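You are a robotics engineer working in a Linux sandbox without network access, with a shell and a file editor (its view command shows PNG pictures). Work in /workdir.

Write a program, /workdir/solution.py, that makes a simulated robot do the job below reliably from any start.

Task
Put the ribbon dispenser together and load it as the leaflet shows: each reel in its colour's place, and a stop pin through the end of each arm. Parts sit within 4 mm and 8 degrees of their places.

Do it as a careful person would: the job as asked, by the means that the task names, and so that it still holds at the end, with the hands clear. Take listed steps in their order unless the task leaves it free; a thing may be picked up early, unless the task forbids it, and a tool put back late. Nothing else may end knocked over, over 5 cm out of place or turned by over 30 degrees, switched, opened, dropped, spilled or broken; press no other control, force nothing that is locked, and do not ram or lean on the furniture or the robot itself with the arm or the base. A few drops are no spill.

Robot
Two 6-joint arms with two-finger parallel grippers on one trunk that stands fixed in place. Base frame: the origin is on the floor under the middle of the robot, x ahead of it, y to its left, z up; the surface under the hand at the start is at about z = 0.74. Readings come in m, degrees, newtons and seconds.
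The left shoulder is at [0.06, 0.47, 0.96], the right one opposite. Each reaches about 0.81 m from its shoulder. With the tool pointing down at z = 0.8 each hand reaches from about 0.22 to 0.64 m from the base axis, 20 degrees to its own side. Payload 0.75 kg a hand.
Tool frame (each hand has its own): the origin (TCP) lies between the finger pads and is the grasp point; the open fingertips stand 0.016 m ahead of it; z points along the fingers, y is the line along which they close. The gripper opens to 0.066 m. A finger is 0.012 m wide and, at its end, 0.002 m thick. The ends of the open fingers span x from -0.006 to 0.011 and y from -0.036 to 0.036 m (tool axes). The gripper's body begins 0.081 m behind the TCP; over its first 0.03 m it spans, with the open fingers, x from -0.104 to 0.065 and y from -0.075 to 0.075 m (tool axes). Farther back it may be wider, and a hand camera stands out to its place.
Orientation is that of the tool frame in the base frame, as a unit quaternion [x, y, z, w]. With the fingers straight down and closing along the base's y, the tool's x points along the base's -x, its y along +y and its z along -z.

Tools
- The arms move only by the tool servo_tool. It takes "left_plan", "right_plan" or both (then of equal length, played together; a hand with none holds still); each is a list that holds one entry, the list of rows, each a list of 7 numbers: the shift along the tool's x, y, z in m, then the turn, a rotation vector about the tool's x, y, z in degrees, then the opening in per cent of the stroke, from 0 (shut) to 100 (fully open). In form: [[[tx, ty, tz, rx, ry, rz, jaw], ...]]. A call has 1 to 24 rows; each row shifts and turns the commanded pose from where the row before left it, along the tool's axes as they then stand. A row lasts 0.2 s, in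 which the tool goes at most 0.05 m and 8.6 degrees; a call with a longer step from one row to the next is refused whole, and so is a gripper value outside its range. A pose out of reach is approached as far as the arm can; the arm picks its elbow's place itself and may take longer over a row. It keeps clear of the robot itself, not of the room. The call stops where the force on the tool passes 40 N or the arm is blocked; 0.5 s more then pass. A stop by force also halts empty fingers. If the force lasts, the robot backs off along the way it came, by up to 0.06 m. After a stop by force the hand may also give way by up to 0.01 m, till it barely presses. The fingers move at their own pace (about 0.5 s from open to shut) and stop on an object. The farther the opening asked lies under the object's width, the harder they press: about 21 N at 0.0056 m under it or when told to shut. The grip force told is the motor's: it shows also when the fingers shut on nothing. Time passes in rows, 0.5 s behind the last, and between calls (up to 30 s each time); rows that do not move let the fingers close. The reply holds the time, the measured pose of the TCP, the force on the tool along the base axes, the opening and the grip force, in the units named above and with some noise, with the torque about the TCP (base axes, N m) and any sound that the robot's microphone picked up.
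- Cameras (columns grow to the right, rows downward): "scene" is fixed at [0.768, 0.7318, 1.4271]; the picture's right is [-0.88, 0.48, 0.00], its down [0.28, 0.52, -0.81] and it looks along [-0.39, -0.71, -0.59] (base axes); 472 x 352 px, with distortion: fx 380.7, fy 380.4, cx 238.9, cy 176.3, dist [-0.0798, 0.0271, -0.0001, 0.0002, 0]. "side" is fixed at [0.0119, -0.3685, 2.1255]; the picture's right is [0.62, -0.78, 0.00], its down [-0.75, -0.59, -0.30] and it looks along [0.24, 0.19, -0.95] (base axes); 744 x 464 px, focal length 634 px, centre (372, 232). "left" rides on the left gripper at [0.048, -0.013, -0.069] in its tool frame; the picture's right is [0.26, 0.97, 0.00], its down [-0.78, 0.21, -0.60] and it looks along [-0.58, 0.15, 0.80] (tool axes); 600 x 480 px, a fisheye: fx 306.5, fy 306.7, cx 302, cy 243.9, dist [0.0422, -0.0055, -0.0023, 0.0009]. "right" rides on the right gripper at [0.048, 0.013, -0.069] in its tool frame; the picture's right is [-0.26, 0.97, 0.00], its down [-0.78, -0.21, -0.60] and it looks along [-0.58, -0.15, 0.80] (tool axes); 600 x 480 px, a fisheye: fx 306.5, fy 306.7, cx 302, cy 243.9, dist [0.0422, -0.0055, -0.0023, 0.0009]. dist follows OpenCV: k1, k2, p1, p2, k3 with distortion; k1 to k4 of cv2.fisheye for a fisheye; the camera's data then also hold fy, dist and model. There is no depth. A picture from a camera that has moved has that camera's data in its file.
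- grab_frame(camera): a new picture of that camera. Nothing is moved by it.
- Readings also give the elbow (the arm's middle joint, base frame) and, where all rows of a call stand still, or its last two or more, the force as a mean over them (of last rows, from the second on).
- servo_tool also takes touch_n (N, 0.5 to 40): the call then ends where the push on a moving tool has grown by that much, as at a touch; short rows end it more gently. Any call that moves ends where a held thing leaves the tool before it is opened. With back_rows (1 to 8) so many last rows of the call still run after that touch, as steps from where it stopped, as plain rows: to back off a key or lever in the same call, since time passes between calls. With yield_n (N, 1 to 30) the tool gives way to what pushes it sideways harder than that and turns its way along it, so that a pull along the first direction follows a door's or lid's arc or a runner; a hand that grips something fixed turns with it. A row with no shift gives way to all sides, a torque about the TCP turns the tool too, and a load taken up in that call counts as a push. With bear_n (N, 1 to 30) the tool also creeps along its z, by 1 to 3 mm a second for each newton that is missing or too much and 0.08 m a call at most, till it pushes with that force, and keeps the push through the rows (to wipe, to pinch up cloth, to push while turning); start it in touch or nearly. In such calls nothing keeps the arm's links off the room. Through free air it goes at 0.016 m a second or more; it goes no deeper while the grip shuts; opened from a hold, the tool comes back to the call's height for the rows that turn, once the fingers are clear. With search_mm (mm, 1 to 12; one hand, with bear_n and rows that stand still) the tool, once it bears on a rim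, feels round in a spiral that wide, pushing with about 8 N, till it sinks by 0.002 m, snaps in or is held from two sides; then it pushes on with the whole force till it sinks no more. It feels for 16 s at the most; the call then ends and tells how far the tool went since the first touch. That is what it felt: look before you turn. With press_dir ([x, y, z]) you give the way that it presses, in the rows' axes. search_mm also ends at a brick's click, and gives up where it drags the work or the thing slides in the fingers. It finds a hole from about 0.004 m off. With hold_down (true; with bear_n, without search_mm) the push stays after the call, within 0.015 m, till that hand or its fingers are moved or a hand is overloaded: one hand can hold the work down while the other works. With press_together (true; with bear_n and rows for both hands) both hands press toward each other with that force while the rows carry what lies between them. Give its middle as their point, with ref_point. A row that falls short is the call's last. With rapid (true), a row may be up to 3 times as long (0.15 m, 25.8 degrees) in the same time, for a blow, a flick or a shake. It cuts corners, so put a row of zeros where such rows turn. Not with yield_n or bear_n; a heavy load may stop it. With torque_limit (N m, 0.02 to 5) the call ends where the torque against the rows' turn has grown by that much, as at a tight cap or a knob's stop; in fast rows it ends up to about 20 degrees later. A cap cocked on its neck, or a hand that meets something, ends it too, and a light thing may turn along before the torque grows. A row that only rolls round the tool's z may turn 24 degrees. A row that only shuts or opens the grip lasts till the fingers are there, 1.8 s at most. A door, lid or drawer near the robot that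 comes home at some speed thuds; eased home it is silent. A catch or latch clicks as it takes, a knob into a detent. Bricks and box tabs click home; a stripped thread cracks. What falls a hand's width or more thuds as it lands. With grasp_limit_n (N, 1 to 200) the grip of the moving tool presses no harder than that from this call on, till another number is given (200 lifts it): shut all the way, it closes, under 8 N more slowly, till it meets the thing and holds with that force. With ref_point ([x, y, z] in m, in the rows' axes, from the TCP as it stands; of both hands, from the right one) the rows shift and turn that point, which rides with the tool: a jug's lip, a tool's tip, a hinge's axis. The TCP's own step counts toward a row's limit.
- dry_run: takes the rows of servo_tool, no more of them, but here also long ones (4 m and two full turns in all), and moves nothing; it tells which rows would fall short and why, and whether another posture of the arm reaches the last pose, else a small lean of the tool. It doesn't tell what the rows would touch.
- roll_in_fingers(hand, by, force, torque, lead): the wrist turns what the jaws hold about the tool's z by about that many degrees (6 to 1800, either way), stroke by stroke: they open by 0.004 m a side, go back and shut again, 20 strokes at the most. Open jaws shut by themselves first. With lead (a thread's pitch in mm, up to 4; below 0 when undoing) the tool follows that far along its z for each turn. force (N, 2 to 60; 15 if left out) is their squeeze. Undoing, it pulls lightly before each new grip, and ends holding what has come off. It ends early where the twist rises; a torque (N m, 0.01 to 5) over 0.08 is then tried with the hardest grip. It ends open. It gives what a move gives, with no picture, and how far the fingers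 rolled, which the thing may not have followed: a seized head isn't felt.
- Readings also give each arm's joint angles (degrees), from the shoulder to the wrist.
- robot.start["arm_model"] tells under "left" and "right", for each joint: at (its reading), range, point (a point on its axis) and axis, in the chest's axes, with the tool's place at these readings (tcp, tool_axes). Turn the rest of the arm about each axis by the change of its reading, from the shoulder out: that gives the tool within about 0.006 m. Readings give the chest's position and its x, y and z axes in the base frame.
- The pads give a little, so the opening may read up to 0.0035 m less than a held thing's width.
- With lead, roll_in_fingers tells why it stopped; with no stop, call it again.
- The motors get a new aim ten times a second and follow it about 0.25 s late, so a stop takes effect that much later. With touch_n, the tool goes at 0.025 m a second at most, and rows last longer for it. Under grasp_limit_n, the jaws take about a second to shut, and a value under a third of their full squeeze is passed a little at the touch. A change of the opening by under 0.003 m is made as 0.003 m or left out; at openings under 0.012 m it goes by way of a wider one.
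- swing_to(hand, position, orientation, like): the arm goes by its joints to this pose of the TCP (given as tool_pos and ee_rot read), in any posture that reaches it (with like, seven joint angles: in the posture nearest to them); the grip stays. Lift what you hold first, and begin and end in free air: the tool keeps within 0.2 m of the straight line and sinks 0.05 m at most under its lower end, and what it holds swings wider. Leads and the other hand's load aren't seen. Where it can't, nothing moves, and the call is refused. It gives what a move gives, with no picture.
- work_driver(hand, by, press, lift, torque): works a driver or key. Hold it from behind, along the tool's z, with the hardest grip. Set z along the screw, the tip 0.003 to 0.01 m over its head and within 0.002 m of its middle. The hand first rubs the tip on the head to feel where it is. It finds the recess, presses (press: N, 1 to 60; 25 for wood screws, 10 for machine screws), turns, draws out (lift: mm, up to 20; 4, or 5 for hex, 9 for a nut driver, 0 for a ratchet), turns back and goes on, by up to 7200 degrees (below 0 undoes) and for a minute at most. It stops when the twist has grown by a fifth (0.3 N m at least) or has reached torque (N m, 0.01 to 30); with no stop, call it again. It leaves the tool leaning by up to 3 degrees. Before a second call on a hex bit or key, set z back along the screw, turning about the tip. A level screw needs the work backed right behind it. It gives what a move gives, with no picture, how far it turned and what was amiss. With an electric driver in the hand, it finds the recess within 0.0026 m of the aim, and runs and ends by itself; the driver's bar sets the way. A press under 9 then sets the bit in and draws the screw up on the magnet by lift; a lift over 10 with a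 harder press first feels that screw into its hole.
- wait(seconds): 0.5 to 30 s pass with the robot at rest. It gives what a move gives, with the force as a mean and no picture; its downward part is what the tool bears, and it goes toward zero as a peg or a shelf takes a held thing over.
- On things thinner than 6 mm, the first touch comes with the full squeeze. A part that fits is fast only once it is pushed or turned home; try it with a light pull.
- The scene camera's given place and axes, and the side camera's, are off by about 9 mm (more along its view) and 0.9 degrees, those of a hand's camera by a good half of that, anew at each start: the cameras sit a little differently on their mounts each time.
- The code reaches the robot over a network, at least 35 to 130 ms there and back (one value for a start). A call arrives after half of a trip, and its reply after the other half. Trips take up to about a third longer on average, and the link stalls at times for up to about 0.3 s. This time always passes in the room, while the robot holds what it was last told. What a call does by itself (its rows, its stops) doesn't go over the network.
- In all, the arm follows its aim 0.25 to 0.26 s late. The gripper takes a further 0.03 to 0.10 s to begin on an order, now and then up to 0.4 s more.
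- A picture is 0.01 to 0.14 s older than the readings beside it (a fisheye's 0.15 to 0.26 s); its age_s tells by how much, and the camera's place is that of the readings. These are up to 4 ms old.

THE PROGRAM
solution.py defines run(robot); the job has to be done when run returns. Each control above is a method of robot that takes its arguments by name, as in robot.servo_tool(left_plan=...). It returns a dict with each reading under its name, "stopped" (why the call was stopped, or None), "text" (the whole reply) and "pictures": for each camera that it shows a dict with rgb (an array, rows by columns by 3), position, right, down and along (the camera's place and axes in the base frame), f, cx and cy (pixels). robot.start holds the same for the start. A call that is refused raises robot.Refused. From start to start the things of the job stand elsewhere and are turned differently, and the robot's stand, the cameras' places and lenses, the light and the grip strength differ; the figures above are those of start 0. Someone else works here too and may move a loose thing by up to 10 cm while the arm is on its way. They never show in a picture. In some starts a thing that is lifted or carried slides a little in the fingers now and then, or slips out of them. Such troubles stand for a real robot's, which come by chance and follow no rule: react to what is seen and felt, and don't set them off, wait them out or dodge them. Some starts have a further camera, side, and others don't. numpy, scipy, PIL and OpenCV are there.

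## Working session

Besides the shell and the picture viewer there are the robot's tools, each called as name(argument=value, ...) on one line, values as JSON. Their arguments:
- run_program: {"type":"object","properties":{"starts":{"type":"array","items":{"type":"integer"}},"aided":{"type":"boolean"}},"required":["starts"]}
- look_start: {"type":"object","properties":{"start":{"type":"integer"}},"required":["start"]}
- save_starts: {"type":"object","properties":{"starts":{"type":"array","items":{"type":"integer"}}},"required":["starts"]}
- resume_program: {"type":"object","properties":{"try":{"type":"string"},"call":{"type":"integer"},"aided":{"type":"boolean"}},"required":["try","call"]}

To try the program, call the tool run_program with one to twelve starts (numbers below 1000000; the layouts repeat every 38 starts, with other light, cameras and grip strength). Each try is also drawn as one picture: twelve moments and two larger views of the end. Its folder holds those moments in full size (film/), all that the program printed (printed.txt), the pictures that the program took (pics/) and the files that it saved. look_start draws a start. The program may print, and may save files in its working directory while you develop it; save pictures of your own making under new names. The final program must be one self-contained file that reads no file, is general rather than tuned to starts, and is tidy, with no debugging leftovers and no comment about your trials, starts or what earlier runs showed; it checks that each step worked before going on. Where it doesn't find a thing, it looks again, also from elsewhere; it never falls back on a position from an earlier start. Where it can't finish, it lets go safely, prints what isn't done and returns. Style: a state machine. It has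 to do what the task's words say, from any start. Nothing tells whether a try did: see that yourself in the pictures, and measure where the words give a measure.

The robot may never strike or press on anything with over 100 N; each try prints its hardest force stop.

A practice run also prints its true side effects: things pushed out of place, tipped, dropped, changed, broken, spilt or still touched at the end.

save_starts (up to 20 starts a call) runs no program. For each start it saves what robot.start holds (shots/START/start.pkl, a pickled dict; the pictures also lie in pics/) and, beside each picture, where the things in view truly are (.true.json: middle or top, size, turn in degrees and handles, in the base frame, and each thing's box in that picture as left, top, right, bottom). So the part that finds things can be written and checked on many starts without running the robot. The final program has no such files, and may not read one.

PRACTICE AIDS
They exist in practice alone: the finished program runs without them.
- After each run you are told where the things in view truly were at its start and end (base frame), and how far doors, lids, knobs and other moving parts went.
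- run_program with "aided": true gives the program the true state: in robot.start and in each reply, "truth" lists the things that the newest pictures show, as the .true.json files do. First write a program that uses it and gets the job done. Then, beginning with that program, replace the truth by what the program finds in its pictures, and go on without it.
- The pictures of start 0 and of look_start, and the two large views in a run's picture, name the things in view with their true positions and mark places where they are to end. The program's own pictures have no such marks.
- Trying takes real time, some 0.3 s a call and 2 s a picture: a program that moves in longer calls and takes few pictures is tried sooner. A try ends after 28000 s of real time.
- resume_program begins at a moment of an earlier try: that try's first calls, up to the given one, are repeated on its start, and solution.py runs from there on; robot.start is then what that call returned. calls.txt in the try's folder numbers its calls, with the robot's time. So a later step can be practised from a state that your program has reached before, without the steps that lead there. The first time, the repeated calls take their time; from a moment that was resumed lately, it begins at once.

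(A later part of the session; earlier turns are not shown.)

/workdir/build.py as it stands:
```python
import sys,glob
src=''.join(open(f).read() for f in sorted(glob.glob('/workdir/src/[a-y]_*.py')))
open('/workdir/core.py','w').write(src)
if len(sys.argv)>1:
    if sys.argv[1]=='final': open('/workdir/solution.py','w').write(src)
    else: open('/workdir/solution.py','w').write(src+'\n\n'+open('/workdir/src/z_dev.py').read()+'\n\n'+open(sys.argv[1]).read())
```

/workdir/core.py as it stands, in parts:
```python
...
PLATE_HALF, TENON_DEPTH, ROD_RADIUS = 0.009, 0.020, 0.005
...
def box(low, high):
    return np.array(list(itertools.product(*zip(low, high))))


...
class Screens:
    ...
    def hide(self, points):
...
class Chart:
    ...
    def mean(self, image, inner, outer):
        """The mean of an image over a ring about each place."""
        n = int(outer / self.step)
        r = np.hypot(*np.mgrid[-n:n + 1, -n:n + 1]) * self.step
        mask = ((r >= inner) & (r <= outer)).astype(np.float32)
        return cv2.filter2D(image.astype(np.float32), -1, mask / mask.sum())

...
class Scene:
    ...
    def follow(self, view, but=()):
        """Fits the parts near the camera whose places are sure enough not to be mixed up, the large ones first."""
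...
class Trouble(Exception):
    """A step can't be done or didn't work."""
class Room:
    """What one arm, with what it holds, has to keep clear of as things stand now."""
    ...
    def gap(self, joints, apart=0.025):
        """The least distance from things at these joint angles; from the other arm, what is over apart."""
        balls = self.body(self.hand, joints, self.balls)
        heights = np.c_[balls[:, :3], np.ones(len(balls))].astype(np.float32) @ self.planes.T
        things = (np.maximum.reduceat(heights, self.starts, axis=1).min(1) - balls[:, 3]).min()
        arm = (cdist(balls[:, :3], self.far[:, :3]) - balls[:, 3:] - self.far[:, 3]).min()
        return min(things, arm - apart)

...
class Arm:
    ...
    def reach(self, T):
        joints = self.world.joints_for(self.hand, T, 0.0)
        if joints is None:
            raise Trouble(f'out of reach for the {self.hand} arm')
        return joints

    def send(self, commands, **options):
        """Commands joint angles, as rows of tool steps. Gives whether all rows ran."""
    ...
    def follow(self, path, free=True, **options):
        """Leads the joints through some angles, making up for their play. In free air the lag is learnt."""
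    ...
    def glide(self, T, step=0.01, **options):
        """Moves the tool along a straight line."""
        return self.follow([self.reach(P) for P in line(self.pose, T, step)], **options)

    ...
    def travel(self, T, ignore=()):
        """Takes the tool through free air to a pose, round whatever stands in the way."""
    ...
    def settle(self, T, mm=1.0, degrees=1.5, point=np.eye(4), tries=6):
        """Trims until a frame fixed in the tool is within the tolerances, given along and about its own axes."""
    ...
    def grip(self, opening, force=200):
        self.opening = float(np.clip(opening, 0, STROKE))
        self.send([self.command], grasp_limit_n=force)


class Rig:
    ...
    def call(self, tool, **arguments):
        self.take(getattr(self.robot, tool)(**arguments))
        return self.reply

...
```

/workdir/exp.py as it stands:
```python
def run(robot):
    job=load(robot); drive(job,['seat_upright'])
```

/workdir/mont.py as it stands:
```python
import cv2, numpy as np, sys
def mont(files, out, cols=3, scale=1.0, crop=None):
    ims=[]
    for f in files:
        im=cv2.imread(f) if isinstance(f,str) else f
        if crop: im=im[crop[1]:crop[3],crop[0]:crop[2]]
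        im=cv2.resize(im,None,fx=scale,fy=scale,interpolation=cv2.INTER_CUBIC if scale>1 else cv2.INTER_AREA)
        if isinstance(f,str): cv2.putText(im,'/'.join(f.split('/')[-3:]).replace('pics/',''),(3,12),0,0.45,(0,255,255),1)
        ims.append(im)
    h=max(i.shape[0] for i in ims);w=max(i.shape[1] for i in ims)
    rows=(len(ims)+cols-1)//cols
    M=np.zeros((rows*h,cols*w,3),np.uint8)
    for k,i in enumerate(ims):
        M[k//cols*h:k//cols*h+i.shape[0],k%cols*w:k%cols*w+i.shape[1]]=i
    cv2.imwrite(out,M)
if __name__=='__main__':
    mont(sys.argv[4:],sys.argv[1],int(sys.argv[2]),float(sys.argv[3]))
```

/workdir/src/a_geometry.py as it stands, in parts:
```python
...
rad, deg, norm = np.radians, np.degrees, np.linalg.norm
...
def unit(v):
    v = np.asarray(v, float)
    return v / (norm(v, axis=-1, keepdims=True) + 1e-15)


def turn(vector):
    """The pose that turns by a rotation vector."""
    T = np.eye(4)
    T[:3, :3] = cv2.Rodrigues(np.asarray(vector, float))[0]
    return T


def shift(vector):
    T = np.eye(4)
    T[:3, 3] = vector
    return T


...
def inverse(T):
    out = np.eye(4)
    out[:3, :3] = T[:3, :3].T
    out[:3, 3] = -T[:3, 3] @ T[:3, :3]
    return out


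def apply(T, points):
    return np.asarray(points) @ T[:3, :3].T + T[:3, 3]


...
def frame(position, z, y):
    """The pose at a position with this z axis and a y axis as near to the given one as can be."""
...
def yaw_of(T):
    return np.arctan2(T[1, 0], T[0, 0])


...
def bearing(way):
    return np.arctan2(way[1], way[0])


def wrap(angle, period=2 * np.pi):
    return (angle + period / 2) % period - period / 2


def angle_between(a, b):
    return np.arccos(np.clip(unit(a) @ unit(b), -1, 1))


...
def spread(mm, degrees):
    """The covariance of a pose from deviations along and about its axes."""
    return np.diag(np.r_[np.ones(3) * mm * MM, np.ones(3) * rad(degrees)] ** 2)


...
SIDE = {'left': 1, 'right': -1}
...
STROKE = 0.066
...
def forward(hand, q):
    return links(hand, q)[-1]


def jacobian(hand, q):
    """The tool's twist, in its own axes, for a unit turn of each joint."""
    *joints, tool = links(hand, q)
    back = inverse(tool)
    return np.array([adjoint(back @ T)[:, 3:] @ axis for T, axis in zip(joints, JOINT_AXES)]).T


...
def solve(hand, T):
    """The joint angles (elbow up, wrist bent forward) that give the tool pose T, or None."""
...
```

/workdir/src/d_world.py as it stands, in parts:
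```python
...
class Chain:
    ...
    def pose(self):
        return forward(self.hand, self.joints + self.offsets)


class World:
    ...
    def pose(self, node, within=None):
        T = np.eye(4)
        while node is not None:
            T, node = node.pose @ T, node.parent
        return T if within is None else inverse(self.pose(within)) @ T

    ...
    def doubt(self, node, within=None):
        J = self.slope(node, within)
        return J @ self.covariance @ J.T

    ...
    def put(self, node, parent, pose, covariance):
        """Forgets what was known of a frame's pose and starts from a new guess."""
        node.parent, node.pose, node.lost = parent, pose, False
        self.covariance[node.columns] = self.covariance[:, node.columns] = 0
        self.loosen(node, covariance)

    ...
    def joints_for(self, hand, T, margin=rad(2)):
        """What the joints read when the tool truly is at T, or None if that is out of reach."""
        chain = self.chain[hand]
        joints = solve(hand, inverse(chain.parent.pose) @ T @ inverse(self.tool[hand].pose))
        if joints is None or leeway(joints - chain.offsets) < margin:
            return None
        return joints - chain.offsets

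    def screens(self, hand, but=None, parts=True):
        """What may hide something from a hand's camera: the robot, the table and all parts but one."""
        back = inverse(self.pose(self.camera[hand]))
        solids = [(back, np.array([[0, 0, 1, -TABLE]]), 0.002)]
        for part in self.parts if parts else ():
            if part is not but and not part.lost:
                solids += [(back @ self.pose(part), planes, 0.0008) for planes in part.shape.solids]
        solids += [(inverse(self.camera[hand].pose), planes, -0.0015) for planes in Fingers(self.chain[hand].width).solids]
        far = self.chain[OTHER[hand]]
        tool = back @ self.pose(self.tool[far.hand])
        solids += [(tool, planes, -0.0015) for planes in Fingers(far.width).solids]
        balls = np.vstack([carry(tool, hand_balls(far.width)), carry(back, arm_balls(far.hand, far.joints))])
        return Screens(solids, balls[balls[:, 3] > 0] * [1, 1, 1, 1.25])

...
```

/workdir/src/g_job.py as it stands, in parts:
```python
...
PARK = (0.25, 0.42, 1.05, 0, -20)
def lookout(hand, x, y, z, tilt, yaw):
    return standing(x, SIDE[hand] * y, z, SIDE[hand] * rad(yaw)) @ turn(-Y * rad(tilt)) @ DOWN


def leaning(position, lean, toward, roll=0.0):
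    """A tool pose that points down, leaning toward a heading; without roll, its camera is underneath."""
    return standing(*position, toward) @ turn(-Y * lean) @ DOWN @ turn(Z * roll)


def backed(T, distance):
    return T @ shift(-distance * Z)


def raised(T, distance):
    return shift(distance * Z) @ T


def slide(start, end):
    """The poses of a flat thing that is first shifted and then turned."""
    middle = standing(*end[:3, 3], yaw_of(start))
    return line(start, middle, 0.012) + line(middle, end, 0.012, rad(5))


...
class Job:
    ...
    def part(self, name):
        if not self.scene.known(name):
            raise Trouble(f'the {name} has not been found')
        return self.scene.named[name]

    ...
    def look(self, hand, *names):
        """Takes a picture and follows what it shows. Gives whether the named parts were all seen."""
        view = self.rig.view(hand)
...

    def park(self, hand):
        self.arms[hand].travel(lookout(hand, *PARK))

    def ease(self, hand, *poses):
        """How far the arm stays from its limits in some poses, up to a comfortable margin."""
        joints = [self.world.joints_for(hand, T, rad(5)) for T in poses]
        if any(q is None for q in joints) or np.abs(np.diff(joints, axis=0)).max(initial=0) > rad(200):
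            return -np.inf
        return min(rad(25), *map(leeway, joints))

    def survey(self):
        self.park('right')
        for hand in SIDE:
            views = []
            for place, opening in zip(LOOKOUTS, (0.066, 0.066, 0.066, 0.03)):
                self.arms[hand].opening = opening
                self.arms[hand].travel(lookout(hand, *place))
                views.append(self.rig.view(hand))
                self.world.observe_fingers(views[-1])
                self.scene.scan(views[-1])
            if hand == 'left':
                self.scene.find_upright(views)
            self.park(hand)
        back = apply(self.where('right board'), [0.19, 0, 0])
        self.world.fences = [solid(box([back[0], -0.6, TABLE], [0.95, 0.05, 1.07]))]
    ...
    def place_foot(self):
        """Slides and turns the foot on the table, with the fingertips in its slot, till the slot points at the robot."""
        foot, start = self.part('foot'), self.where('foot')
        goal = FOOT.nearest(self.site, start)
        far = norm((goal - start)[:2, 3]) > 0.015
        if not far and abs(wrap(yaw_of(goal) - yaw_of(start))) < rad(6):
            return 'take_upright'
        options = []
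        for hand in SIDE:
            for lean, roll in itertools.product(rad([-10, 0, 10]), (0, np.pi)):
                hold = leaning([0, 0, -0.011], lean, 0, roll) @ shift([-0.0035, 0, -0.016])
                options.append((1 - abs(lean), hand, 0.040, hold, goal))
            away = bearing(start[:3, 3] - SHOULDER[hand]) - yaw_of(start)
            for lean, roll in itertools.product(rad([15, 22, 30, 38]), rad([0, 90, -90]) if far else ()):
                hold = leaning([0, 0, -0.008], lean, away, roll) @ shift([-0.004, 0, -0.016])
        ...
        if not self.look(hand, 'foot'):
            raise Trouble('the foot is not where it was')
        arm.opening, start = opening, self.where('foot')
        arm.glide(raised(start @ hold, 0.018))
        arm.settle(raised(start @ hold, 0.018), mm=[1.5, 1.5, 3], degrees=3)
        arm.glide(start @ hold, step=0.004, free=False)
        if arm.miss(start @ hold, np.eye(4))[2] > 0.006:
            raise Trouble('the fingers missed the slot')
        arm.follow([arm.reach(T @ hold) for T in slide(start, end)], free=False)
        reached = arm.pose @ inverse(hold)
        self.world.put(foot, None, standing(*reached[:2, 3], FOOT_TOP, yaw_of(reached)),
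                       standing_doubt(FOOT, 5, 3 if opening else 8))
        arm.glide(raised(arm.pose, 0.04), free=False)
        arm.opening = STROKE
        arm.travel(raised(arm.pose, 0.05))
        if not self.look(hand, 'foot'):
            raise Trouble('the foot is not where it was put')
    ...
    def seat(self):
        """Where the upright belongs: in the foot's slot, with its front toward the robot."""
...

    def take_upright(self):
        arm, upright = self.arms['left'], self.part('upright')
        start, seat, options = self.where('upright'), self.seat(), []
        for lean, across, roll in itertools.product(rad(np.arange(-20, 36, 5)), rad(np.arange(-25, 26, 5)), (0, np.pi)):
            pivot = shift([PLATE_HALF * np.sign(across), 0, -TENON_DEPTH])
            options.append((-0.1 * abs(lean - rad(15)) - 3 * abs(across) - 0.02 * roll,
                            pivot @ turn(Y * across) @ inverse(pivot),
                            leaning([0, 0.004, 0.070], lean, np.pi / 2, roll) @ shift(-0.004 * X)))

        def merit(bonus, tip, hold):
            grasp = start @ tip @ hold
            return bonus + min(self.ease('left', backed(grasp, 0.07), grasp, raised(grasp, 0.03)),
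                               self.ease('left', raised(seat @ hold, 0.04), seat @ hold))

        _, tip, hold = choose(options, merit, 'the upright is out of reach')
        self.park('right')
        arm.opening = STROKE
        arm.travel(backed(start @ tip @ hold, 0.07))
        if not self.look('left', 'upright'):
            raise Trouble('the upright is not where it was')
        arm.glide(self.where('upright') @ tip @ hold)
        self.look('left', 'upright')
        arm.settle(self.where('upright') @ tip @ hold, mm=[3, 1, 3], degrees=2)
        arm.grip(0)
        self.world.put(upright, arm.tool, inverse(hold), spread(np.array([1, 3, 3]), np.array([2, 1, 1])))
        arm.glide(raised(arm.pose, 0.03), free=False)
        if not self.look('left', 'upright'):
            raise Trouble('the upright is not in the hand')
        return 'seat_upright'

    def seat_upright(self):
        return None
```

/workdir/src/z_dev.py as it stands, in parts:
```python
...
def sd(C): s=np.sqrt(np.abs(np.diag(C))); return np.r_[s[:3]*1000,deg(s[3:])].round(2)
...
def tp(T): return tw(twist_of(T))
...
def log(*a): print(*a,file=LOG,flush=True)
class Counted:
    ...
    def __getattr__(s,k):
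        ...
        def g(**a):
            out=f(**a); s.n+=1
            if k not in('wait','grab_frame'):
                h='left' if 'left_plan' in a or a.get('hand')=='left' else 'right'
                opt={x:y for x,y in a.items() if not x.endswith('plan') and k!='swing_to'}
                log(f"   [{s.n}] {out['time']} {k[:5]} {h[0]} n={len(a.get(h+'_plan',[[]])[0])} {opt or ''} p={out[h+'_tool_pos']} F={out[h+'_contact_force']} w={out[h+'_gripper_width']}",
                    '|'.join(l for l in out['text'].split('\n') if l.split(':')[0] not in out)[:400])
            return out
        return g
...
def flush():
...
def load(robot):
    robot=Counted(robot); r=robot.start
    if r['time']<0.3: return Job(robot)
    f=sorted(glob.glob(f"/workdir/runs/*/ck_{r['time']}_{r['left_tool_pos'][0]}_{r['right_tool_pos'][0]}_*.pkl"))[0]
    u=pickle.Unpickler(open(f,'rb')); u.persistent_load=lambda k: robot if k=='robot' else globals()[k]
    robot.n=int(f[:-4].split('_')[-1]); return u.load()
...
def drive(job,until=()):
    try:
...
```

resume_program(try="013_start18", call=33)

```text
start 18: the program crashed; ended at 69 s after 0 calls; force stops 0; side effects: none; picture: runs/014_start18/film.png
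truly, at the start (base frame, m): dispenser foot middle [0.444, 0.004, 0.754], turned 179.0 degrees; dispenser upright middle [0.499, 0.347, 0.81], turned -86.0 degrees; ribbon reel middle [0.383, 0.425, 0.77], turned -86.0 degrees; ribbon reel middle [0.299, -0.362, 0.77], turned -92.0 degrees; ribbon reel middle [0.292, 0.33, 0.77], turned 30.0 degrees; ribbon reel middle [0.383, -0.365, 0.77], turned -92.0 degrees; ribbon reel middle [0.312, 0.247, 0.77], turned -86.0 degrees; ribbon reel middle [0.306, -0.19, 0.77], turned -92.0 degrees; ribbon reel middle [0.299, 0.418, 0.77], turned -86.0 degrees; ribbon reel middle [0.396, 0.253, 0.77], turned -86.0 degrees; ribbon reel middle [0.46, -0.298, 0.77], turned 72.0 degrees; ribbon reel middle [0.39, -0.194, 0.77], turned -92.0 degrees; stop pin middle [0.528, -0.21, 0.761], turned -92.0 degrees; stop pin middle [0.526, -0.26, 0.761], turned -92.0 degrees; stop pin middle [0.525, -0.31, 0.761], turned -92.0 degrees; stop pin middle [0.523, -0.36, 0.761], turned -92.0 degrees
truly, at the end (base frame, m): dispenser foot middle [0.444, 0.004, 0.754], turned 179.0 degrees; dispenser upright middle [0.499, 0.347, 0.81], turned -86.0 degrees; ribbon reel middle [0.383, 0.425, 0.77], turned -86.0 degrees; ribbon reel middle [0.299, -0.362, 0.77], turned -92.0 degrees; ribbon reel middle [0.292, 0.33, 0.77], turned 30.0 degrees; ribbon reel middle [0.383, -0.365, 0.77], turned -92.0 degrees; ribbon reel middle [0.312, 0.247, 0.77], turned -86.0 degrees; ribbon reel middle [0.306, -0.19, 0.77], turned -92.0 degrees; ribbon reel middle [0.299, 0.418, 0.77], turned -86.0 degrees; ribbon reel middle [0.396, 0.253, 0.77], turned -86.0 degrees; ribbon reel middle [0.46, -0.298, 0.77], turned 72.0 degrees; ribbon reel middle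 [0.39, -0.194, 0.77], turned -92.0 degrees; stop pin middle [0.528, -0.21, 0.761], turned -92.0 degrees; stop pin middle [0.526, -0.26, 0.761], turned -92.0 degrees; stop pin middle [0.525, -0.31, 0.761], turned -92.0 degrees; stop pin middle [0.523, -0.36, 0.761], turned -92.0 degrees
Traceback (most recent call last):
  File "solution.py", line 1568, in run
    job=load(robot); drive(job,['seat_upright'])
  File "solution.py", line 1547, in load
    f=sorted(glob.glob(f"/workdir/runs/*/ck_{r['time']}_{r['left_tool_pos'][0]}_{r['right_tool_pos'][0]}_*.pkl"))[0]
      ~~~~~~~~~~~~~~~~~~~~~~~~~~~~~~~~~~~~~~~~~~~~~~~~~~~~~~~~~~~~~~~~~~~~~~~~~~~~~~~~~~~~~~~~~~~~~~~~~~~~~~~~~~~^^^
IndexError: list index out of range
```

```bash
cd /workdir; cat runs/014_start18/calls.txt | tail -3; sed -n 31,35p runs/013_start18/calls.txt; python3 - <<'E'
p='/workdir/src/z_dev.py'; s=open(p).read()
old=s[s.index("    f=sorted(glob.glob("):s.index("    u=pickle.Unpickler")]
new='''    key=np.array([r['time'],r['left_tool_pos'][0],r['right_tool_pos'][0]]); log('resume at',key.tolist())
    f=min(sorted(glob.glob("/workdir/runs/*/ck_*.pkl")),key=lambda f:np.abs(np.array(f.split('ck_')[1].split('_')[:3],float)-key)@[1,3000,3000]); log(f)
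'''
s=s.replace(old,new); open(p,'w').write(s)
E
python3 build.py exp.py
```

```text
31 66.9 s servo_tool
32 67.7 s servo_tool
33 68.8 s wait
31 66.9 s servo_tool
32 67.7 s servo_tool
33 68.8 s wait
34 69.9 s servo_tool
35 75.4 s servo_tool
```

resume_program(try="013_start18", call=33)

```text
start 18: the program ran to its end; ended at 138 s after 45 calls; force stops 0; side effects: rr upright is still touched; picture: runs/015_start18/film.png
truly, at the start (base frame, m): dispenser foot middle [0.444, 0.004, 0.754], turned 179.0 degrees; dispenser upright middle [0.499, 0.347, 0.81], turned -86.0 degrees; ribbon reel middle [0.383, 0.425, 0.77], turned -86.0 degrees; ribbon reel middle [0.299, -0.362, 0.77], turned -92.0 degrees; ribbon reel middle [0.292, 0.33, 0.77], turned 30.0 degrees; ribbon reel middle [0.383, -0.365, 0.77], turned -92.0 degrees; ribbon reel middle [0.312, 0.247, 0.77], turned -86.0 degrees; ribbon reel middle [0.306, -0.19, 0.77], turned -92.0 degrees; ribbon reel middle [0.299, 0.418, 0.77], turned -86.0 degrees; ribbon reel middle [0.396, 0.253, 0.77], turned -86.0 degrees; ribbon reel middle [0.46, -0.298, 0.77], turned 72.0 degrees; ribbon reel middle [0.39, -0.194, 0.77], turned -92.0 degrees; stop pin middle [0.528, -0.21, 0.761], turned -92.0 degrees; stop pin middle [0.526, -0.26, 0.761], turned -92.0 degrees; stop pin middle [0.525, -0.31, 0.761], turned -92.0 degrees; stop pin middle [0.523, -0.36, 0.761], turned -92.0 degrees
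truly, at the end (base frame, m): dispenser foot middle [0.351, 0.005, 0.754], turned 95.0 degrees; dispenser upright middle [0.498, 0.347, 0.835], turned -86.0 degrees; ribbon reel middle [0.383, 0.425, 0.77], turned -86.0 degrees; ribbon reel middle [0.299, -0.362, 0.77], turned -92.0 degrees; ribbon reel middle [0.292, 0.33, 0.77], turned 30.0 degrees; ribbon reel middle [0.383, -0.365, 0.77], turned -92.0 degrees; ribbon reel middle [0.312, 0.247, 0.77], turned -86.0 degrees; ribbon reel middle [0.306, -0.19, 0.77], turned -92.0 degrees; ribbon reel middle [0.299, 0.418, 0.77], turned -86.0 degrees; ribbon reel middle [0.396, 0.253, 0.77], turned -86.0 degrees; ribbon reel middle [0.46, -0.298, 0.77], turned 72.0 degrees; ribbon reel middle [0.39, -0.194, 0.77], turned -92.0 degrees; stop pin middle [0.528, -0.21, 0.761], turned -92.0 degrees; stop pin middle [0.526, -0.26, 0.761], turned -92.0 degrees; stop pin middle [0.525, -0.31, 0.761], turned -92.0 degrees; stop pin middle [0.523, -0.36, 0.761], turned -92.0 degrees
```

```bash
cd /workdir; cat > sh.py <<'E'
import sys,glob,cv2
from mont import mont
d=sorted(glob.glob('/workdir/runs/%s*'%sys.argv[1]))[-1]
a=sys.argv[2:]; crop=None; sc=0.5; cols=3
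while a and '=' in a[0]:
    k,v=a.pop(0).split('=')
    if k=='crop': crop=[int(x) for x in v.split(',')]
    if k=='sc': sc=float(v)
    if k=='cols': cols=int(v)
ims=[]
for n in a:
    im=cv2.imread(f'{d}/o{int(n):04d}.jpg')
    if crop: im=im[crop[1]:crop[3],crop[0]:crop[2]].copy()
    cv2.putText(im,n,(5,30),0,1,(0,255,255),2); ims.append(im)
mont(ims,'/workdir/v/a.png',min(cols,len(ims)),sc)
E
cat runs/015_start18/log.txt | cut -c1-200 | grep -v PARTS
```

```text
resume at [68.8, 0.2559, 0.2562]
/workdir/runs/013_start18/ck_68.8_0.2558_0.2561_33.pkl
STATE place_foot  at call 34, t=69.9, cpu=0
   [35] 71.0 servo r n=2  p=[0.2557, -0.4185, 1.0507] F=[2.7, -1.3, 1.0] w=0.03 
   [36] 76.5 servo l n=24  p=[0.4493, 0.0172, 0.842] F=[-5.7, 7.5, -0.2] w=0.0399 
   [37] 77.9 servo l n=4  p=[0.4414, -0.0049, 0.8162] F=[-5.6, 9.3, 0.5] w=0.0399 
  view 39 l right board:1.00/2/2 foot:1.00/23/6
   [40] 81.0 servo l n=3  p=[0.4417, -0.0023, 0.7938] F=[0.2, -0.1, 2.4] w=0.0399 
   [41] 82.0 servo l n=2  p=[0.4398, -0.0035, 0.7913] F=[-4.4, 6.2, 0.2] w=0.0399 
    trim [ 0.5  -2.27 -1.31  0.21 -0.32  0.05] -> [-1.7  -1.01 -3.39 -0.22 -0.84  0.18]
   [42] 83.0 servo l n=2  p=[0.4411, -0.0053, 0.7971] F=[-7.3, 8.7, 0.5] w=0.0399 
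    trim [-1.7  -1.01 -3.39 -0.22 -0.84  0.18] -> [ 0.47  0.85  2.11 -0.33 -0.74  0.19]
   [43] 84.9 servo l n=6  p=[0.4409, -0.0059, 0.779] F=[-0.8, -0.6, 7.2] w=0.0402 
   [44] 90.3 servo l n=24  p=[0.3465, -0.0052, 0.779] F=[-3.8, 4.4, 4.9] w=0.0399 
   [45] 91.5 servo l n=3  p=[0.3464, -0.0051, 0.7788] F=[-4.0, 4.5, 4.6] w=0.0399 
   [46] 93.1 servo l n=5  p=[0.3451, -0.0025, 0.8112] F=[0.6, 0.5, -3.5] w=0.0399 
   [47] 94.6 servo l n=4  p=[0.3437, 0.0001, 0.8536] F=[0.0, 0.0, -2.6] w=0.066 
  view 49 l right board:1.00/12/0 purple:0.97/26/1 brown:0.98/29/2 teal:1.00/20/0 orange:0.87/15/1 green:0.92/20/0 foot:1.00/25/5
STATE place_foot  at call 50, t=97.3, cpu=2
   [51] 98.4 servo r n=2  p=[0.2567, -0.4179, 1.0486] F=[-2.3, -0.1, -3.8] w=0.03 
   [52] 103.8 servo l n=24  p=[0.3466, -0.0004, 0.8308] F=[-2.8, 5.5, 1.1] w=0.0399 
   [53] 106.2 servo l n=9  p=[0.3467, -0.0, 0.8192] F=[-1.9, 4.2, 0.2] w=0.0399 
  view 55 l left board:1.00/2/1 blue:1.00/22/2 red:1.00/15/0 cream:0.84/15/0 foot:0.99/22/22
   [56] 108.8 servo l n=3  p=[0.3469, -0.0002, 0.7947] F=[-0.8, 0.0, 1.8] w=0.0399 
   [57] 110.5 servo l n=5  p=[0.349, -0.0006, 0.7775] F=[-4.3, 5.0, 1.0] w=0.0399 
   [58] 111.7 servo l n=3  p=[0.3489, -0.0014, 0.7765] F=[-2.7, 2.4, 3.7] w=0.0399 
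   [59] 113.3 servo l n=5  p=[0.3487, 0.0009, 0.8104] F=[0.7, -1.2, -2.8] w=0.0399 
   [60] 114.8 servo l n=4  p=[0.3487, 0.003, 0.8553] F=[0.0, -0.6, -2.9] w=0.066 
  view 62 l left board:0.96/5/0 blue:0.99/29/3 pink:0.93/30/1 red:0.98/15/0 upright:0.98/9/1 cream:0.90/16/1 yellow:0.94/17/0 foot:1.00/25/3
STATE place_foot  at call 63, t=117.7, cpu=2
STATE take_upright  at call 64, t=118.8, cpu=2
   [65] 120.0 servo r n=2  p=[0.2549, -0.4182, 1.0497] F=[3.1, 1.4, 1.9] w=0.03 
   [66] 125.5 servo l n=24  p=[0.4886, 0.3394, 0.9054] F=[5.3, -2.1, -1.2] w=0.066 
   [67] 126.5 servo l n=2  p=[0.4888, 0.3433, 0.9058] F=[4.6, -2.9, -1.2] w=0.066 
  view 69 l left board:1.00/7/2 yellow:0.82/6/1 upright:0.89/31/5
   [70] 130.1 servo l n=8  p=[0.5065, 0.3432, 0.8403] F=[-3.5, 1.4, 0.9] w=0.066 
  view 72 l left board:1.00/4/2 upright:0.83/17/2
   [73] 132.6 servo l n=2  p=[0.5069, 0.3416, 0.8392] F=[-3.9, 1.2, 1.6] w=0.066 
    trim [ 1.73 -1.33  2.33  0.12  0.43 -0.04] -> [ 1.46  0.44  1.63 -0.45  0.23  0.18]
   [74] 133.8 servo l n=1 {'grasp_limit_n': 200} p=[0.5069, 0.3419, 0.8384] F=[-3.5, 1.3, 1.6] w=0.0174 
   [75] 135.2 servo l n=4  p=[0.5052, 0.3425, 0.8626] F=[0.0, 0.8, -5.4] w=0.0174 
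  view 77 l left board:0.96/5/1 upright:0.92/8/1
STATE seat_upright  at call 78, t=138.0, cpu=4
offsets [array([ 0.66,  0.2 ,  0.29, -2.27,  1.27, -0.47]), array([-0.11,  0.26, -0.27,  0.48,  1.69, -0.61])]
```

```bash
cd /workdir; python3 sh.py 015 39 49 55 69 72 77
```

```text
(no output)
```

View /workdir/v/a.png

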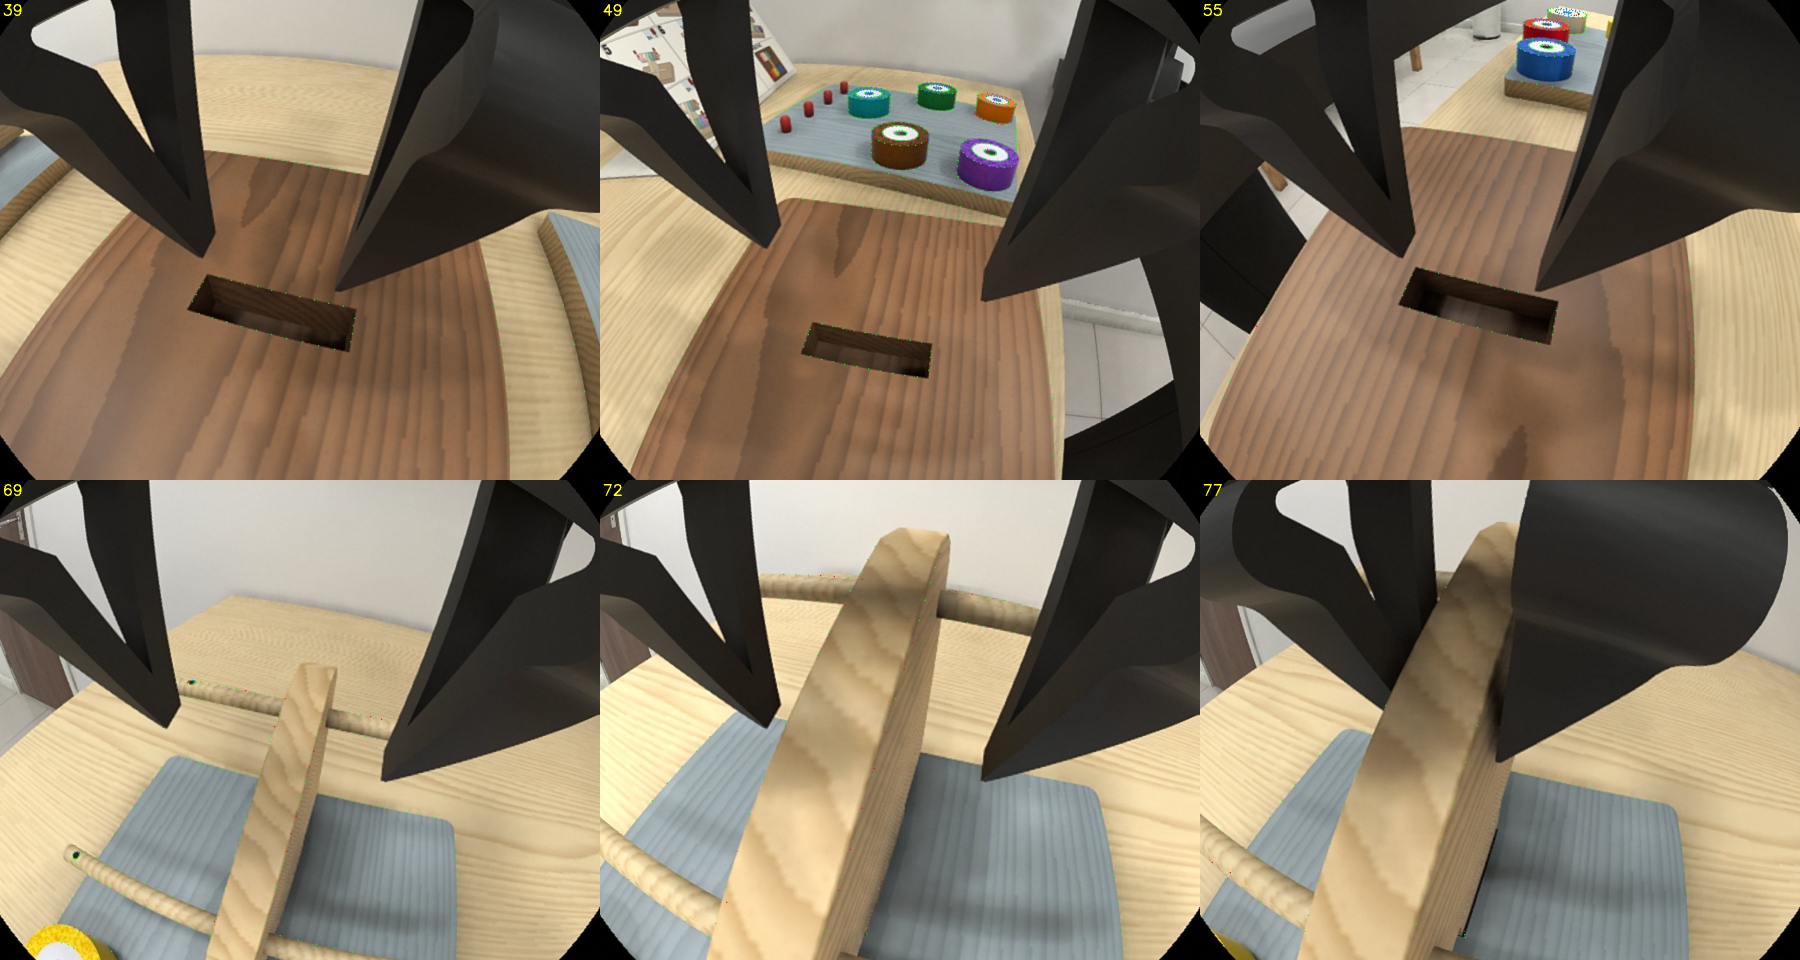

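```bash
cd /workdir; python3 - <<'E'
p='/workdir/src/d_world.py'; s=open(p).read()
s=s.replace('''    def screens(self, hand, but=None, parts=True):
        """What may hide something from a hand's camera: the robot, the table and all parts but one."""
        back = inverse(self.pose(self.camera[hand]))
''','''    def screens(self, hand, but=None, parts=True, camera=None):
        """What may hide something from a hand's camera: the robot, the table and all parts but one."""
        back = inverse(self.pose(self.camera[hand]) if camera is None else camera)
''')
open(p,'w').write(s)
p='/workdir/src/g_job.py'; s=open(p).read()
s=s.replace('''    def park(self, hand):
        self.arms[hand].travel(lookout(hand, *PARK))
''','''    def park(self, hand):
        arm, T = self.arms[hand], lookout(hand, *PARK)
        if norm((arm.pose - T)[:3, 3]) > 0.03:
            arm.travel(T)

    def watch(self, hand, points, side, distance=0.15):
        """Brings a hand's camera to where it sees some points well, if it can from about the given side."""
        arm, mount = self.arms[hand], self.world.camera[hand].pose
        arm.opening, room, target = STROKE, Room(self.world, hand, STROKE), np.mean(points, axis=0)
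        sight = inverse(frame(mount[:3, 3], [-0.2, 0.1 * SIDE[hand], 1], Y))
        options = []
        for swing, rise, roll, further in itertools.product(rad(np.arange(-60, 61, 15)), rad([0, 12, 25, 40]),
                                                            rad([0, 45, -45, 180]), (0, 0.04, 0.09)):
            camera = leaning(target, angle_between(side, Z) - rise, bearing(-side) + swing, roll)
            options.append((-abs(swing) / 2 - rise - abs(roll) / 20 - 6 * further,
                            backed(camera, distance + further) @ sight))
        for _, T in sorted(options, key=lambda option: -option[0] - self.ease(hand, option[1])):
            joints = self.world.joints_for(hand, T, rad(5))
            if joints is not None and room.gap(joints) > 0.025:
                screens = self.world.screens(hand, camera=T @ mount)
                if not screens.hide(apply(inverse(T @ mount), points)).any():
                    return arm.travel(T)
        raise Trouble(f'the {hand} camera has no place to look from')
''')
s=s.replace('''        arm.follow([arm.reach(T @ hold) for T in slide(start, end)], free=False)''','''        beyond = end @ turn(Z * np.clip(wrap(yaw_of(end) - yaw_of(start)), -rad(4), rad(4)))
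        arm.follow([arm.reach(T @ hold) for T in slide(start, beyond)], free=False)''')
s=s.replace("< rad(6):\n            return 'take_upright'","< rad(8):\n            return 'take_upright'")
s=s.replace('''        arm.grip(0)
        self.world.put(upright, arm.tool, inverse(hold), spread(np.array([1, 3, 3]), np.array([2, 1, 1])))
''','''        arm.grip(0)
        self.world.put(upright, arm.tool, inverse(tip) @ inverse(hold), spread(np.array([1, 2, 2]), np.array([1, 1, 1])))
''')
s=s[:s.index("    def seat_upright(self):")]+'''    def seat_upright(self):
        arm, upright = self.arms['left'], self.part('upright')
        tenon = shift(-TENON_DEPTH * Z)

        def above(height):
            return raised(self.seat(), TENON_DEPTH + height) @ inverse(upright.pose)

        arm.travel(above(0.015))
        self.watch('right', apply(self.seat(), box([0.0095, -0.03, 0.001], [0.0096, 0.03, 0.02])), unit([-0.7, -0.7, 0.5]))
        self.look('right', 'foot', 'upright')
        self.look('left', 'foot', 'upright')
        log(tp(upright.pose), sd(self.world.doubt(upright, self.part('foot'))))
        arm.glide(above(0.004), step=0.004)
        arm.settle(above(0.004), mm=[0.6, 0.6, 2], degrees=[1, 1, 0.7], point=upright.pose @ tenon)
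        self.look('right', 'foot', 'upright')
        log(tp(inverse(self.seat()) @ self.world.pose(upright) @ tenon), sd(self.world.doubt(upright, self.part('foot'))))
        return 'press_upright'

    def press_upright(self):
        arm, upright = self.arms['left'], self.part('upright')
        tenon = shift(-TENON_DEPTH * Z)
        arm.send([arm.command] * 5, bear_n=15, search_mm=4, press_dir=(-arm.pose[2, :3]).tolist())
        log(tp(inverse(self.seat()) @ self.world.pose(upright) @ tenon))
        self.look('right', 'foot', 'upright')
        log(tp(inverse(self.seat()) @ self.world.pose(upright) @ tenon))
        return None
'''
open(p,'w').write(s)
E
cat > exp.py <<'E'
def run(robot):
    job=load(robot); drive(job,[])
E
python3 build.py exp.py; python3 -c "import core"
```

```text
(no output)
```

resume_program(try="015_start18", call=78)

```text
start 18: the program ran to its end; ended at 188 s after 22 calls; force stops 0; side effects: rr upright is still touched; picture: runs/016_start18/film.png
truly, at the start (base frame, m): dispenser foot middle [0.444, 0.004, 0.754], turned 179.0 degrees; dispenser upright middle [0.499, 0.347, 0.81], turned -86.0 degrees; ribbon reel middle [0.383, 0.425, 0.77], turned -86.0 degrees; ribbon reel middle [0.299, -0.362, 0.77], turned -92.0 degrees; ribbon reel middle [0.292, 0.33, 0.77], turned 30.0 degrees; ribbon reel middle [0.383, -0.365, 0.77], turned -92.0 degrees; ribbon reel middle [0.312, 0.247, 0.77], turned -86.0 degrees; ribbon reel middle [0.306, -0.19, 0.77], turned -92.0 degrees; ribbon reel middle [0.299, 0.418, 0.77], turned -86.0 degrees; ribbon reel middle [0.396, 0.253, 0.77], turned -86.0 degrees; ribbon reel middle [0.46, -0.298, 0.77], turned 72.0 degrees; ribbon reel middle [0.39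, -0.194, 0.77], turned -92.0 degrees; stop pin middle [0.528, -0.21, 0.761], turned -92.0 degrees; stop pin middle [0.526, -0.26, 0.761], turned -92.0 degrees; stop pin middle [0.525, -0.31, 0.761], turned -92.0 degrees; stop pin middle [0.523, -0.36, 0.761], turned -92.0 degrees
truly, at the end (base frame, m): dispenser foot middle [0.351, 0.005, 0.754], turned 95.0 degrees; dispenser upright middle [0.353, -0.001, 0.834], turned -86.0 degrees; ribbon reel middle [0.383, 0.425, 0.77], turned -86.0 degrees; ribbon reel middle [0.299, -0.362, 0.77], turned -92.0 degrees; ribbon reel middle [0.292, 0.33, 0.77], turned 30.0 degrees; ribbon reel middle [0.383, -0.365, 0.77], turned -92.0 degrees; ribbon reel middle [0.312, 0.247, 0.77], turned -86.0 degrees; ribbon reel middle [0.306, -0.19, 0.77], turned -92.0 degrees; ribbon reel middle [0.299, 0.418, 0.77], turned -86.0 degrees; ribbon reel middle [0.396, 0.253, 0.77], turned -86.0 degrees; ribbon reel middle [0.46, -0.298, 0.77], turned 72.0 degrees; ribbon reel middle [0.39, -0.194, 0.77], turned -92.0 degrees; stop pin middle [0.528, -0.21, 0.761], turned -92.0 degrees; stop pin middle [0.526, -0.26, 0.761], turned -92.0 degrees; stop pin middle [0.525, -0.31, 0.761], turned -92.0 degrees; stop pin middle [0.523, -0.36, 0.761], turned -92.0 degrees
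```

```bash
cd /workdir; cat runs/016_start18/log.txt | cut -c1-420 | grep -v PARTS; python3 sh.py 016 $(ls runs/016_start18/o*.jpg | sed 's/.*o0*\([0-9]*\).jpg/\1/' | tr '\n' ' ' | sed 's/^/cols=2 sc=0.7 /')
```

```text
resume at [138.0, 0.5058, 0.2541]
/workdir/runs/015_start18/ck_138.0_0.5059_0.2543_78.pkl
STATE seat_upright  at call 79, t=139.1, cpu=1
   [80] 144.5 servo l n=23  p=[0.3554, -0.0036, 0.8788] F=[0.4, -1.6, 0.3] w=0.0174 
   [81] 150.2 servo r n=24  p=[0.3536, -0.1845, 0.946] F=[0.7, 1.7, 1.9] w=0.066 
   [82] 152.8 servo r n=10  p=[0.2344, -0.0812, 0.8686] F=[-0.3, -0.1, 3.3] w=0.066 
  view 84 r blue:0.92/17/2 pink:0.88/8/1 foot:1.00/23/2 upright:0.86/52/33 upright:0.88/52/4
[  26.78    1.22   67.92  118.98 -118.98  -14.55] [0.22 0.2  0.23 0.18 0.16 0.16]
  view 86 l right board:1.00/6/0 left board:1.00/5/1 brown:0.94/8/1 pink:1.00/31/1 foot:1.00/15/1 upright:0.86/9/4
   [87] 157.9 servo l n=2  p=[0.3544, -0.0036, 0.8637] F=[2.9, -8.0, -3.1] w=0.0174 
   [88] 158.9 servo l n=2  p=[0.355, -0.0037, 0.8631] F=[1.7, -4.3, -4.8] w=0.0174 
    trim [ 1.24  1.3   5.17  0.33 -0.52 -0.13] -> [ 0.78  0.63  5.8   0.27 -0.32 -0.07]
   [89] 159.9 servo l n=2  p=[0.3549, -0.0028, 0.8644] F=[2.6, -6.2, -4.6] w=0.0174 
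    trim [ 0.78  0.63  5.8   0.27 -0.32 -0.07] -> [ 1.92  0.73  4.49  0.3  -0.48 -0.16]
   [90] 161.0 servo l n=2  p=[0.3552, -0.0027, 0.8675] F=[3.1, -6.9, -3.7] w=0.0174 
    trim [ 1.92  0.73  4.49  0.3  -0.48 -0.16] -> [ 1.68  0.09  1.45  0.11 -0.28  0.08]
   [91] 162.0 servo l n=2  p=[0.3555, -0.0032, 0.8679] F=[0.8, -0.4, -4.0] w=0.0174 
    trim [ 1.68  0.09  1.45  0.11 -0.28  0.08] -> [ 0.9  -0.29  1.07  0.04 -0.12  0.  ]
   [92] 163.0 servo l n=2  p=[0.3557, -0.0049, 0.8683] F=[4.1, -6.9, -3.7] w=0.0174 
    trim [ 0.9  -0.29  1.07  0.04 -0.12  0.  ] -> [-1.74 -0.09  0.69  0.18  0.45 -0.05]
   [93] 164.0 servo l n=2  p=[0.3553, -0.0045, 0.8693] F=[4.7, -9.2, -2.5] w=0.0174 
    trim [-1.74 -0.09  0.69  0.18  0.45 -0.05] -> [-1.18  0.38 -0.36  0.25  0.36  0.28]
[ 1.13 -0.17  4.72 -0.25 -0.47 -0.16] [0.2  0.2  0.19 0.14 0.13 0.14]
  view 95 r blue:0.91/18/3 pink:0.89/9/0 foot:0.98/19/1 upright:0.83/54/3
STATE press_upright  at call 96, t=166.5, cpu=3
   [97] 184.9 servo l n=5 {'bear_n': 15, 'search_mm': 4, 'press_dir': [0.251026866503059, 0.02246966994138154, 0.9677192910273011]} p=[0.357, -0.0095, 0.8632] F=[-0.3, -1.8, 10.5] w=0.0174 
[ 8.87  3.21 -1.88  0.9  -2.27 -1.13]
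[ 8.42  1.72 -0.03 -0.13 -2.37 -0.54]
  view 99 r blue:0.91/18/0 pink:0.66/9/1 foot:0.96/13/1 upright:0.74/53/49 upright:0.81/53/4
STATE None  at call 100, t=187.9, cpu=3
offsets [array([ 0.71,  0.21,  0.28, -2.26,  1.3 , -0.42]), array([-0.01,  0.21, -0.07,  0.4 ,  1.47, -0.56])]
```

View /workdir/v/a.png

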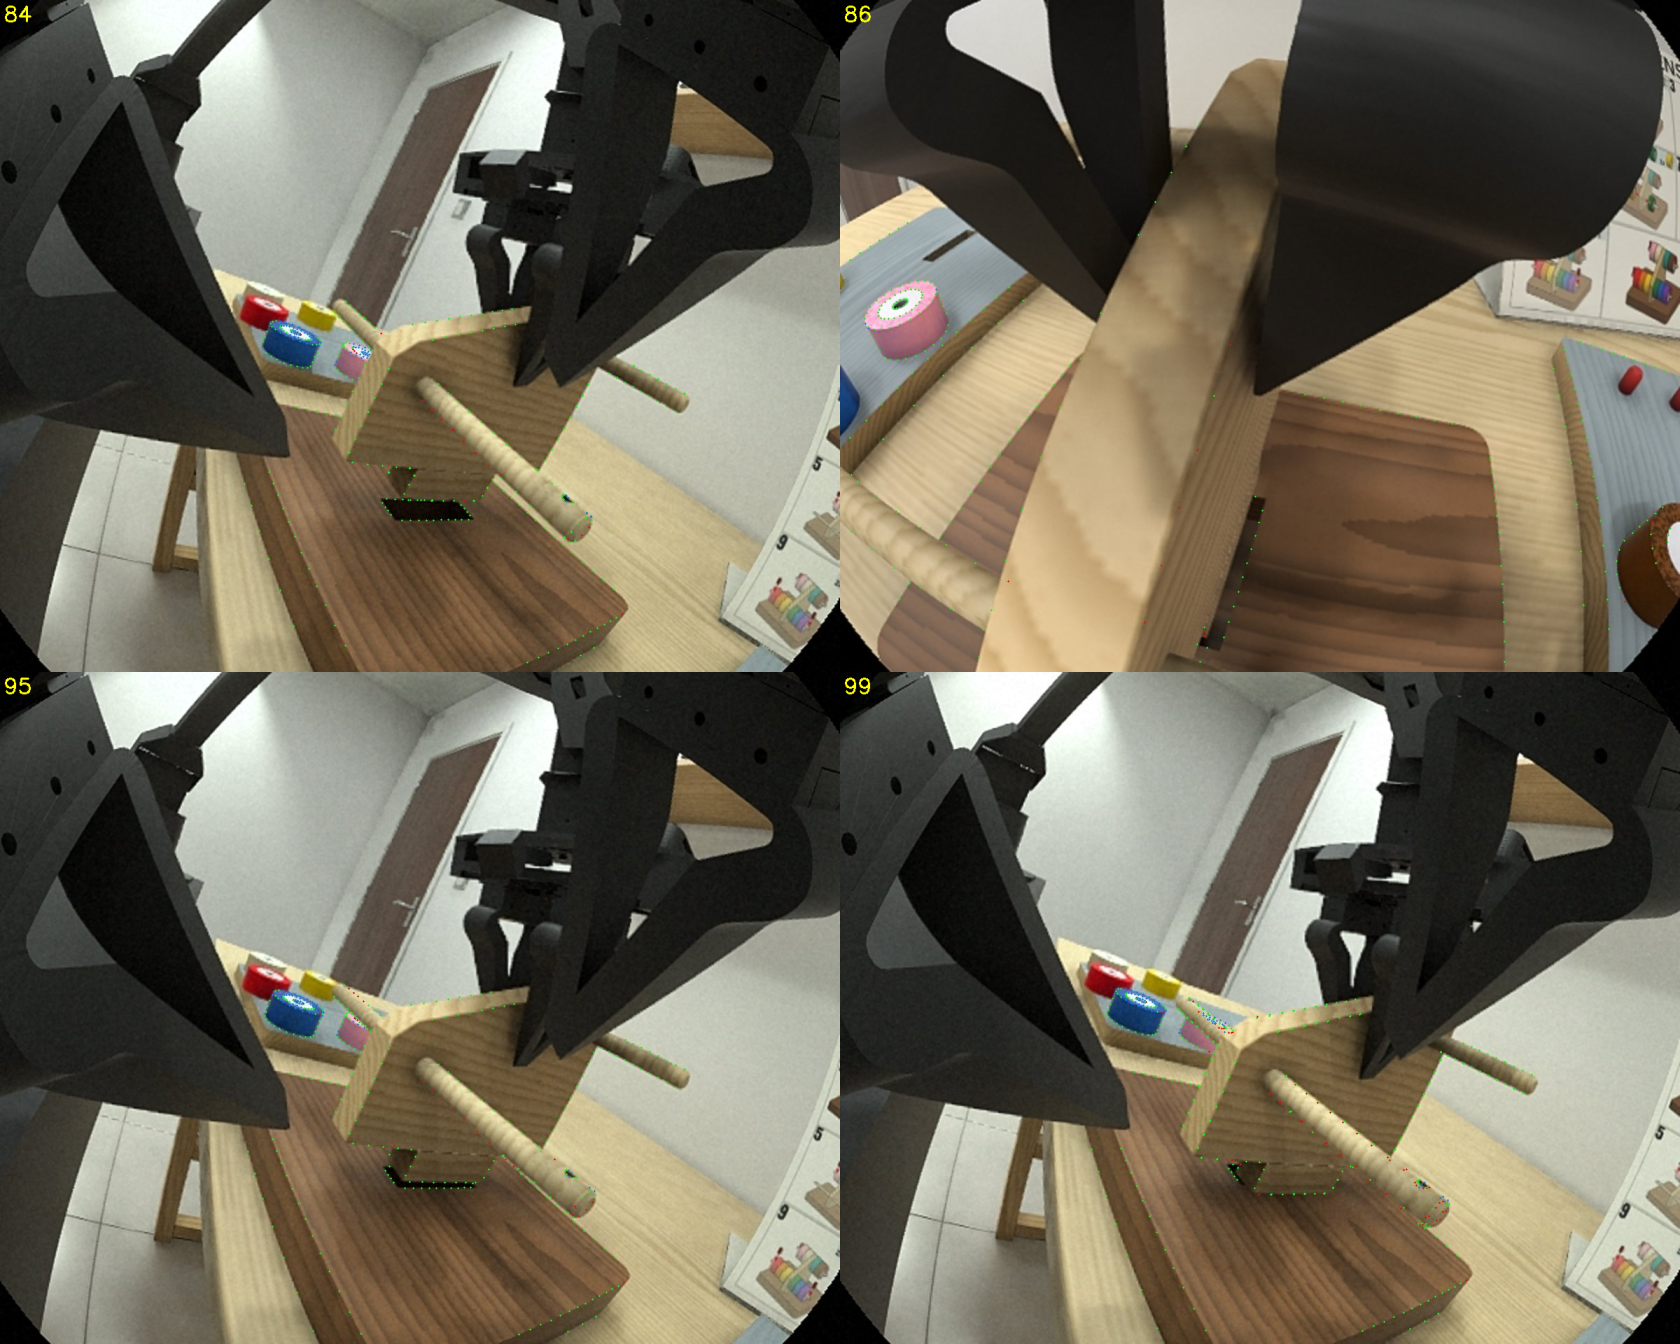

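```bash
cd /workdir; python3 - <<'E'
p='/workdir/src/z_dev.py'; s=open(p).read()
s=s.replace("""'|'.join(l for l in out['text'].split('\\n') if l.split(':')[0] not in out)[:400])""","""{x:y for x,y in out.items() if y is not None and x not in s.start and x not in('pictures','text') and 'mean force' not in x} or '',out['stopped'] or '')
                s.text=out['text']""")
s=s.replace("opt={x:y for x,y in a.items() if not x.endswith('plan') and k!='swing_to'}","opt={x:y for x,y in a.items() if not x.endswith('plan') and k!='swing_to' and x!='press_dir'}")
open(p,'w').write(s)
E
cat > exp.py <<'E'
def run(robot):
    job=load(robot); self=job; W=job.world; arm=job.arms['left']; up=job.part('upright'); tenon=shift(-TENON_DEPTH*Z)
    def rel(): return tp(inverse(self.seat()) @ W.pose(up) @ tenon)
    D=[]
    def rec(): r=job.rig.reply; D.append((arm.command.copy(),arm.chain.joints.copy(),r.get('left_mean force',r['left_contact_force']),r['left_ft_torque']))
    def above(h,dx=0,dy=0): return self.seat()@shift([dx,dy,TENON_DEPTH+h]) @ inverse(up.pose)
    rng=np.random.default_rng(1)
    for k in range(14):
        arm.glide(above(0.02+rng.uniform(-.005,.005),*rng.uniform(-.01,.01,2))@turn(rng.uniform(-.03,.03,3))); job.rig.call('wait',seconds=0.5); rec()
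    arm.glide(above(0.008,0.012)); log(rel())
    for h in (0.002,-0.002,-0.006,-0.010,-0.014):
        arm.command=arm.command+np.linalg.solve(jacobian('left',arm.command),np.r_[-0.004*arm.pose[2,:3],0,0,0])*(1.5 if h>0 else 1)
        c=arm.command; arm.command=D[-1][0] if 0 else last if 'last' in dir() else None
        break
    pickle.dump(D,open('D.pkl','wb'))
E
cat > exp.py <<'E'
def run(robot):
    job=load(robot); self=job; W=job.world; arm=job.arms['left']; up=job.part('upright'); tenon=shift(-TENON_DEPTH*Z)
    def rel(): return tp(inverse(self.seat()) @ W.pose(up) @ tenon)
    D=[]
    def rec():
        r=job.rig.call('wait',seconds=0.5); D.append((arm.command.copy(),arm.chain.joints.copy(),r['left_mean force'],r['left_ft_torque']))
    def above(h,dx=0,dy=0): return self.seat()@shift([dx,dy,TENON_DEPTH+h]) @ inverse(up.pose)
    def bump(v): arm.send([solve('left',shift(v)@forward('left',arm.command))]); rec(); log(rel(),D[-1][2])
    rng=np.random.default_rng(1)
    for k in range(16):
        arm.glide(above(0.02+rng.uniform(-.005,.005),*rng.uniform(-.01,.01,2))@turn(rng.uniform(-.03,.03,3))); rec()
    arm.glide(above(0.012,0.008)); arm.glide(above(0.003,0.008)); log(rel())
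    for k in range(4): bump(-0.004*Z)
    for k in range(8): bump(0.002*Y)
    job.look('right','foot','upright'); log(rel())
    pickle.dump(D,open('D.pkl','wb'))
    arm.send([arm.command] * 5, bear_n=15, search_mm=3, press_dir=(-arm.pose[2, :3]).tolist()); log(robot_text(job)); log(rel())
    job.look('right','foot','upright'); log(rel()); flush()
def robot_text(job): return job.rig.reply['text'][-900:]
E
python3 build.py exp.py
```

```text
(no output)
```

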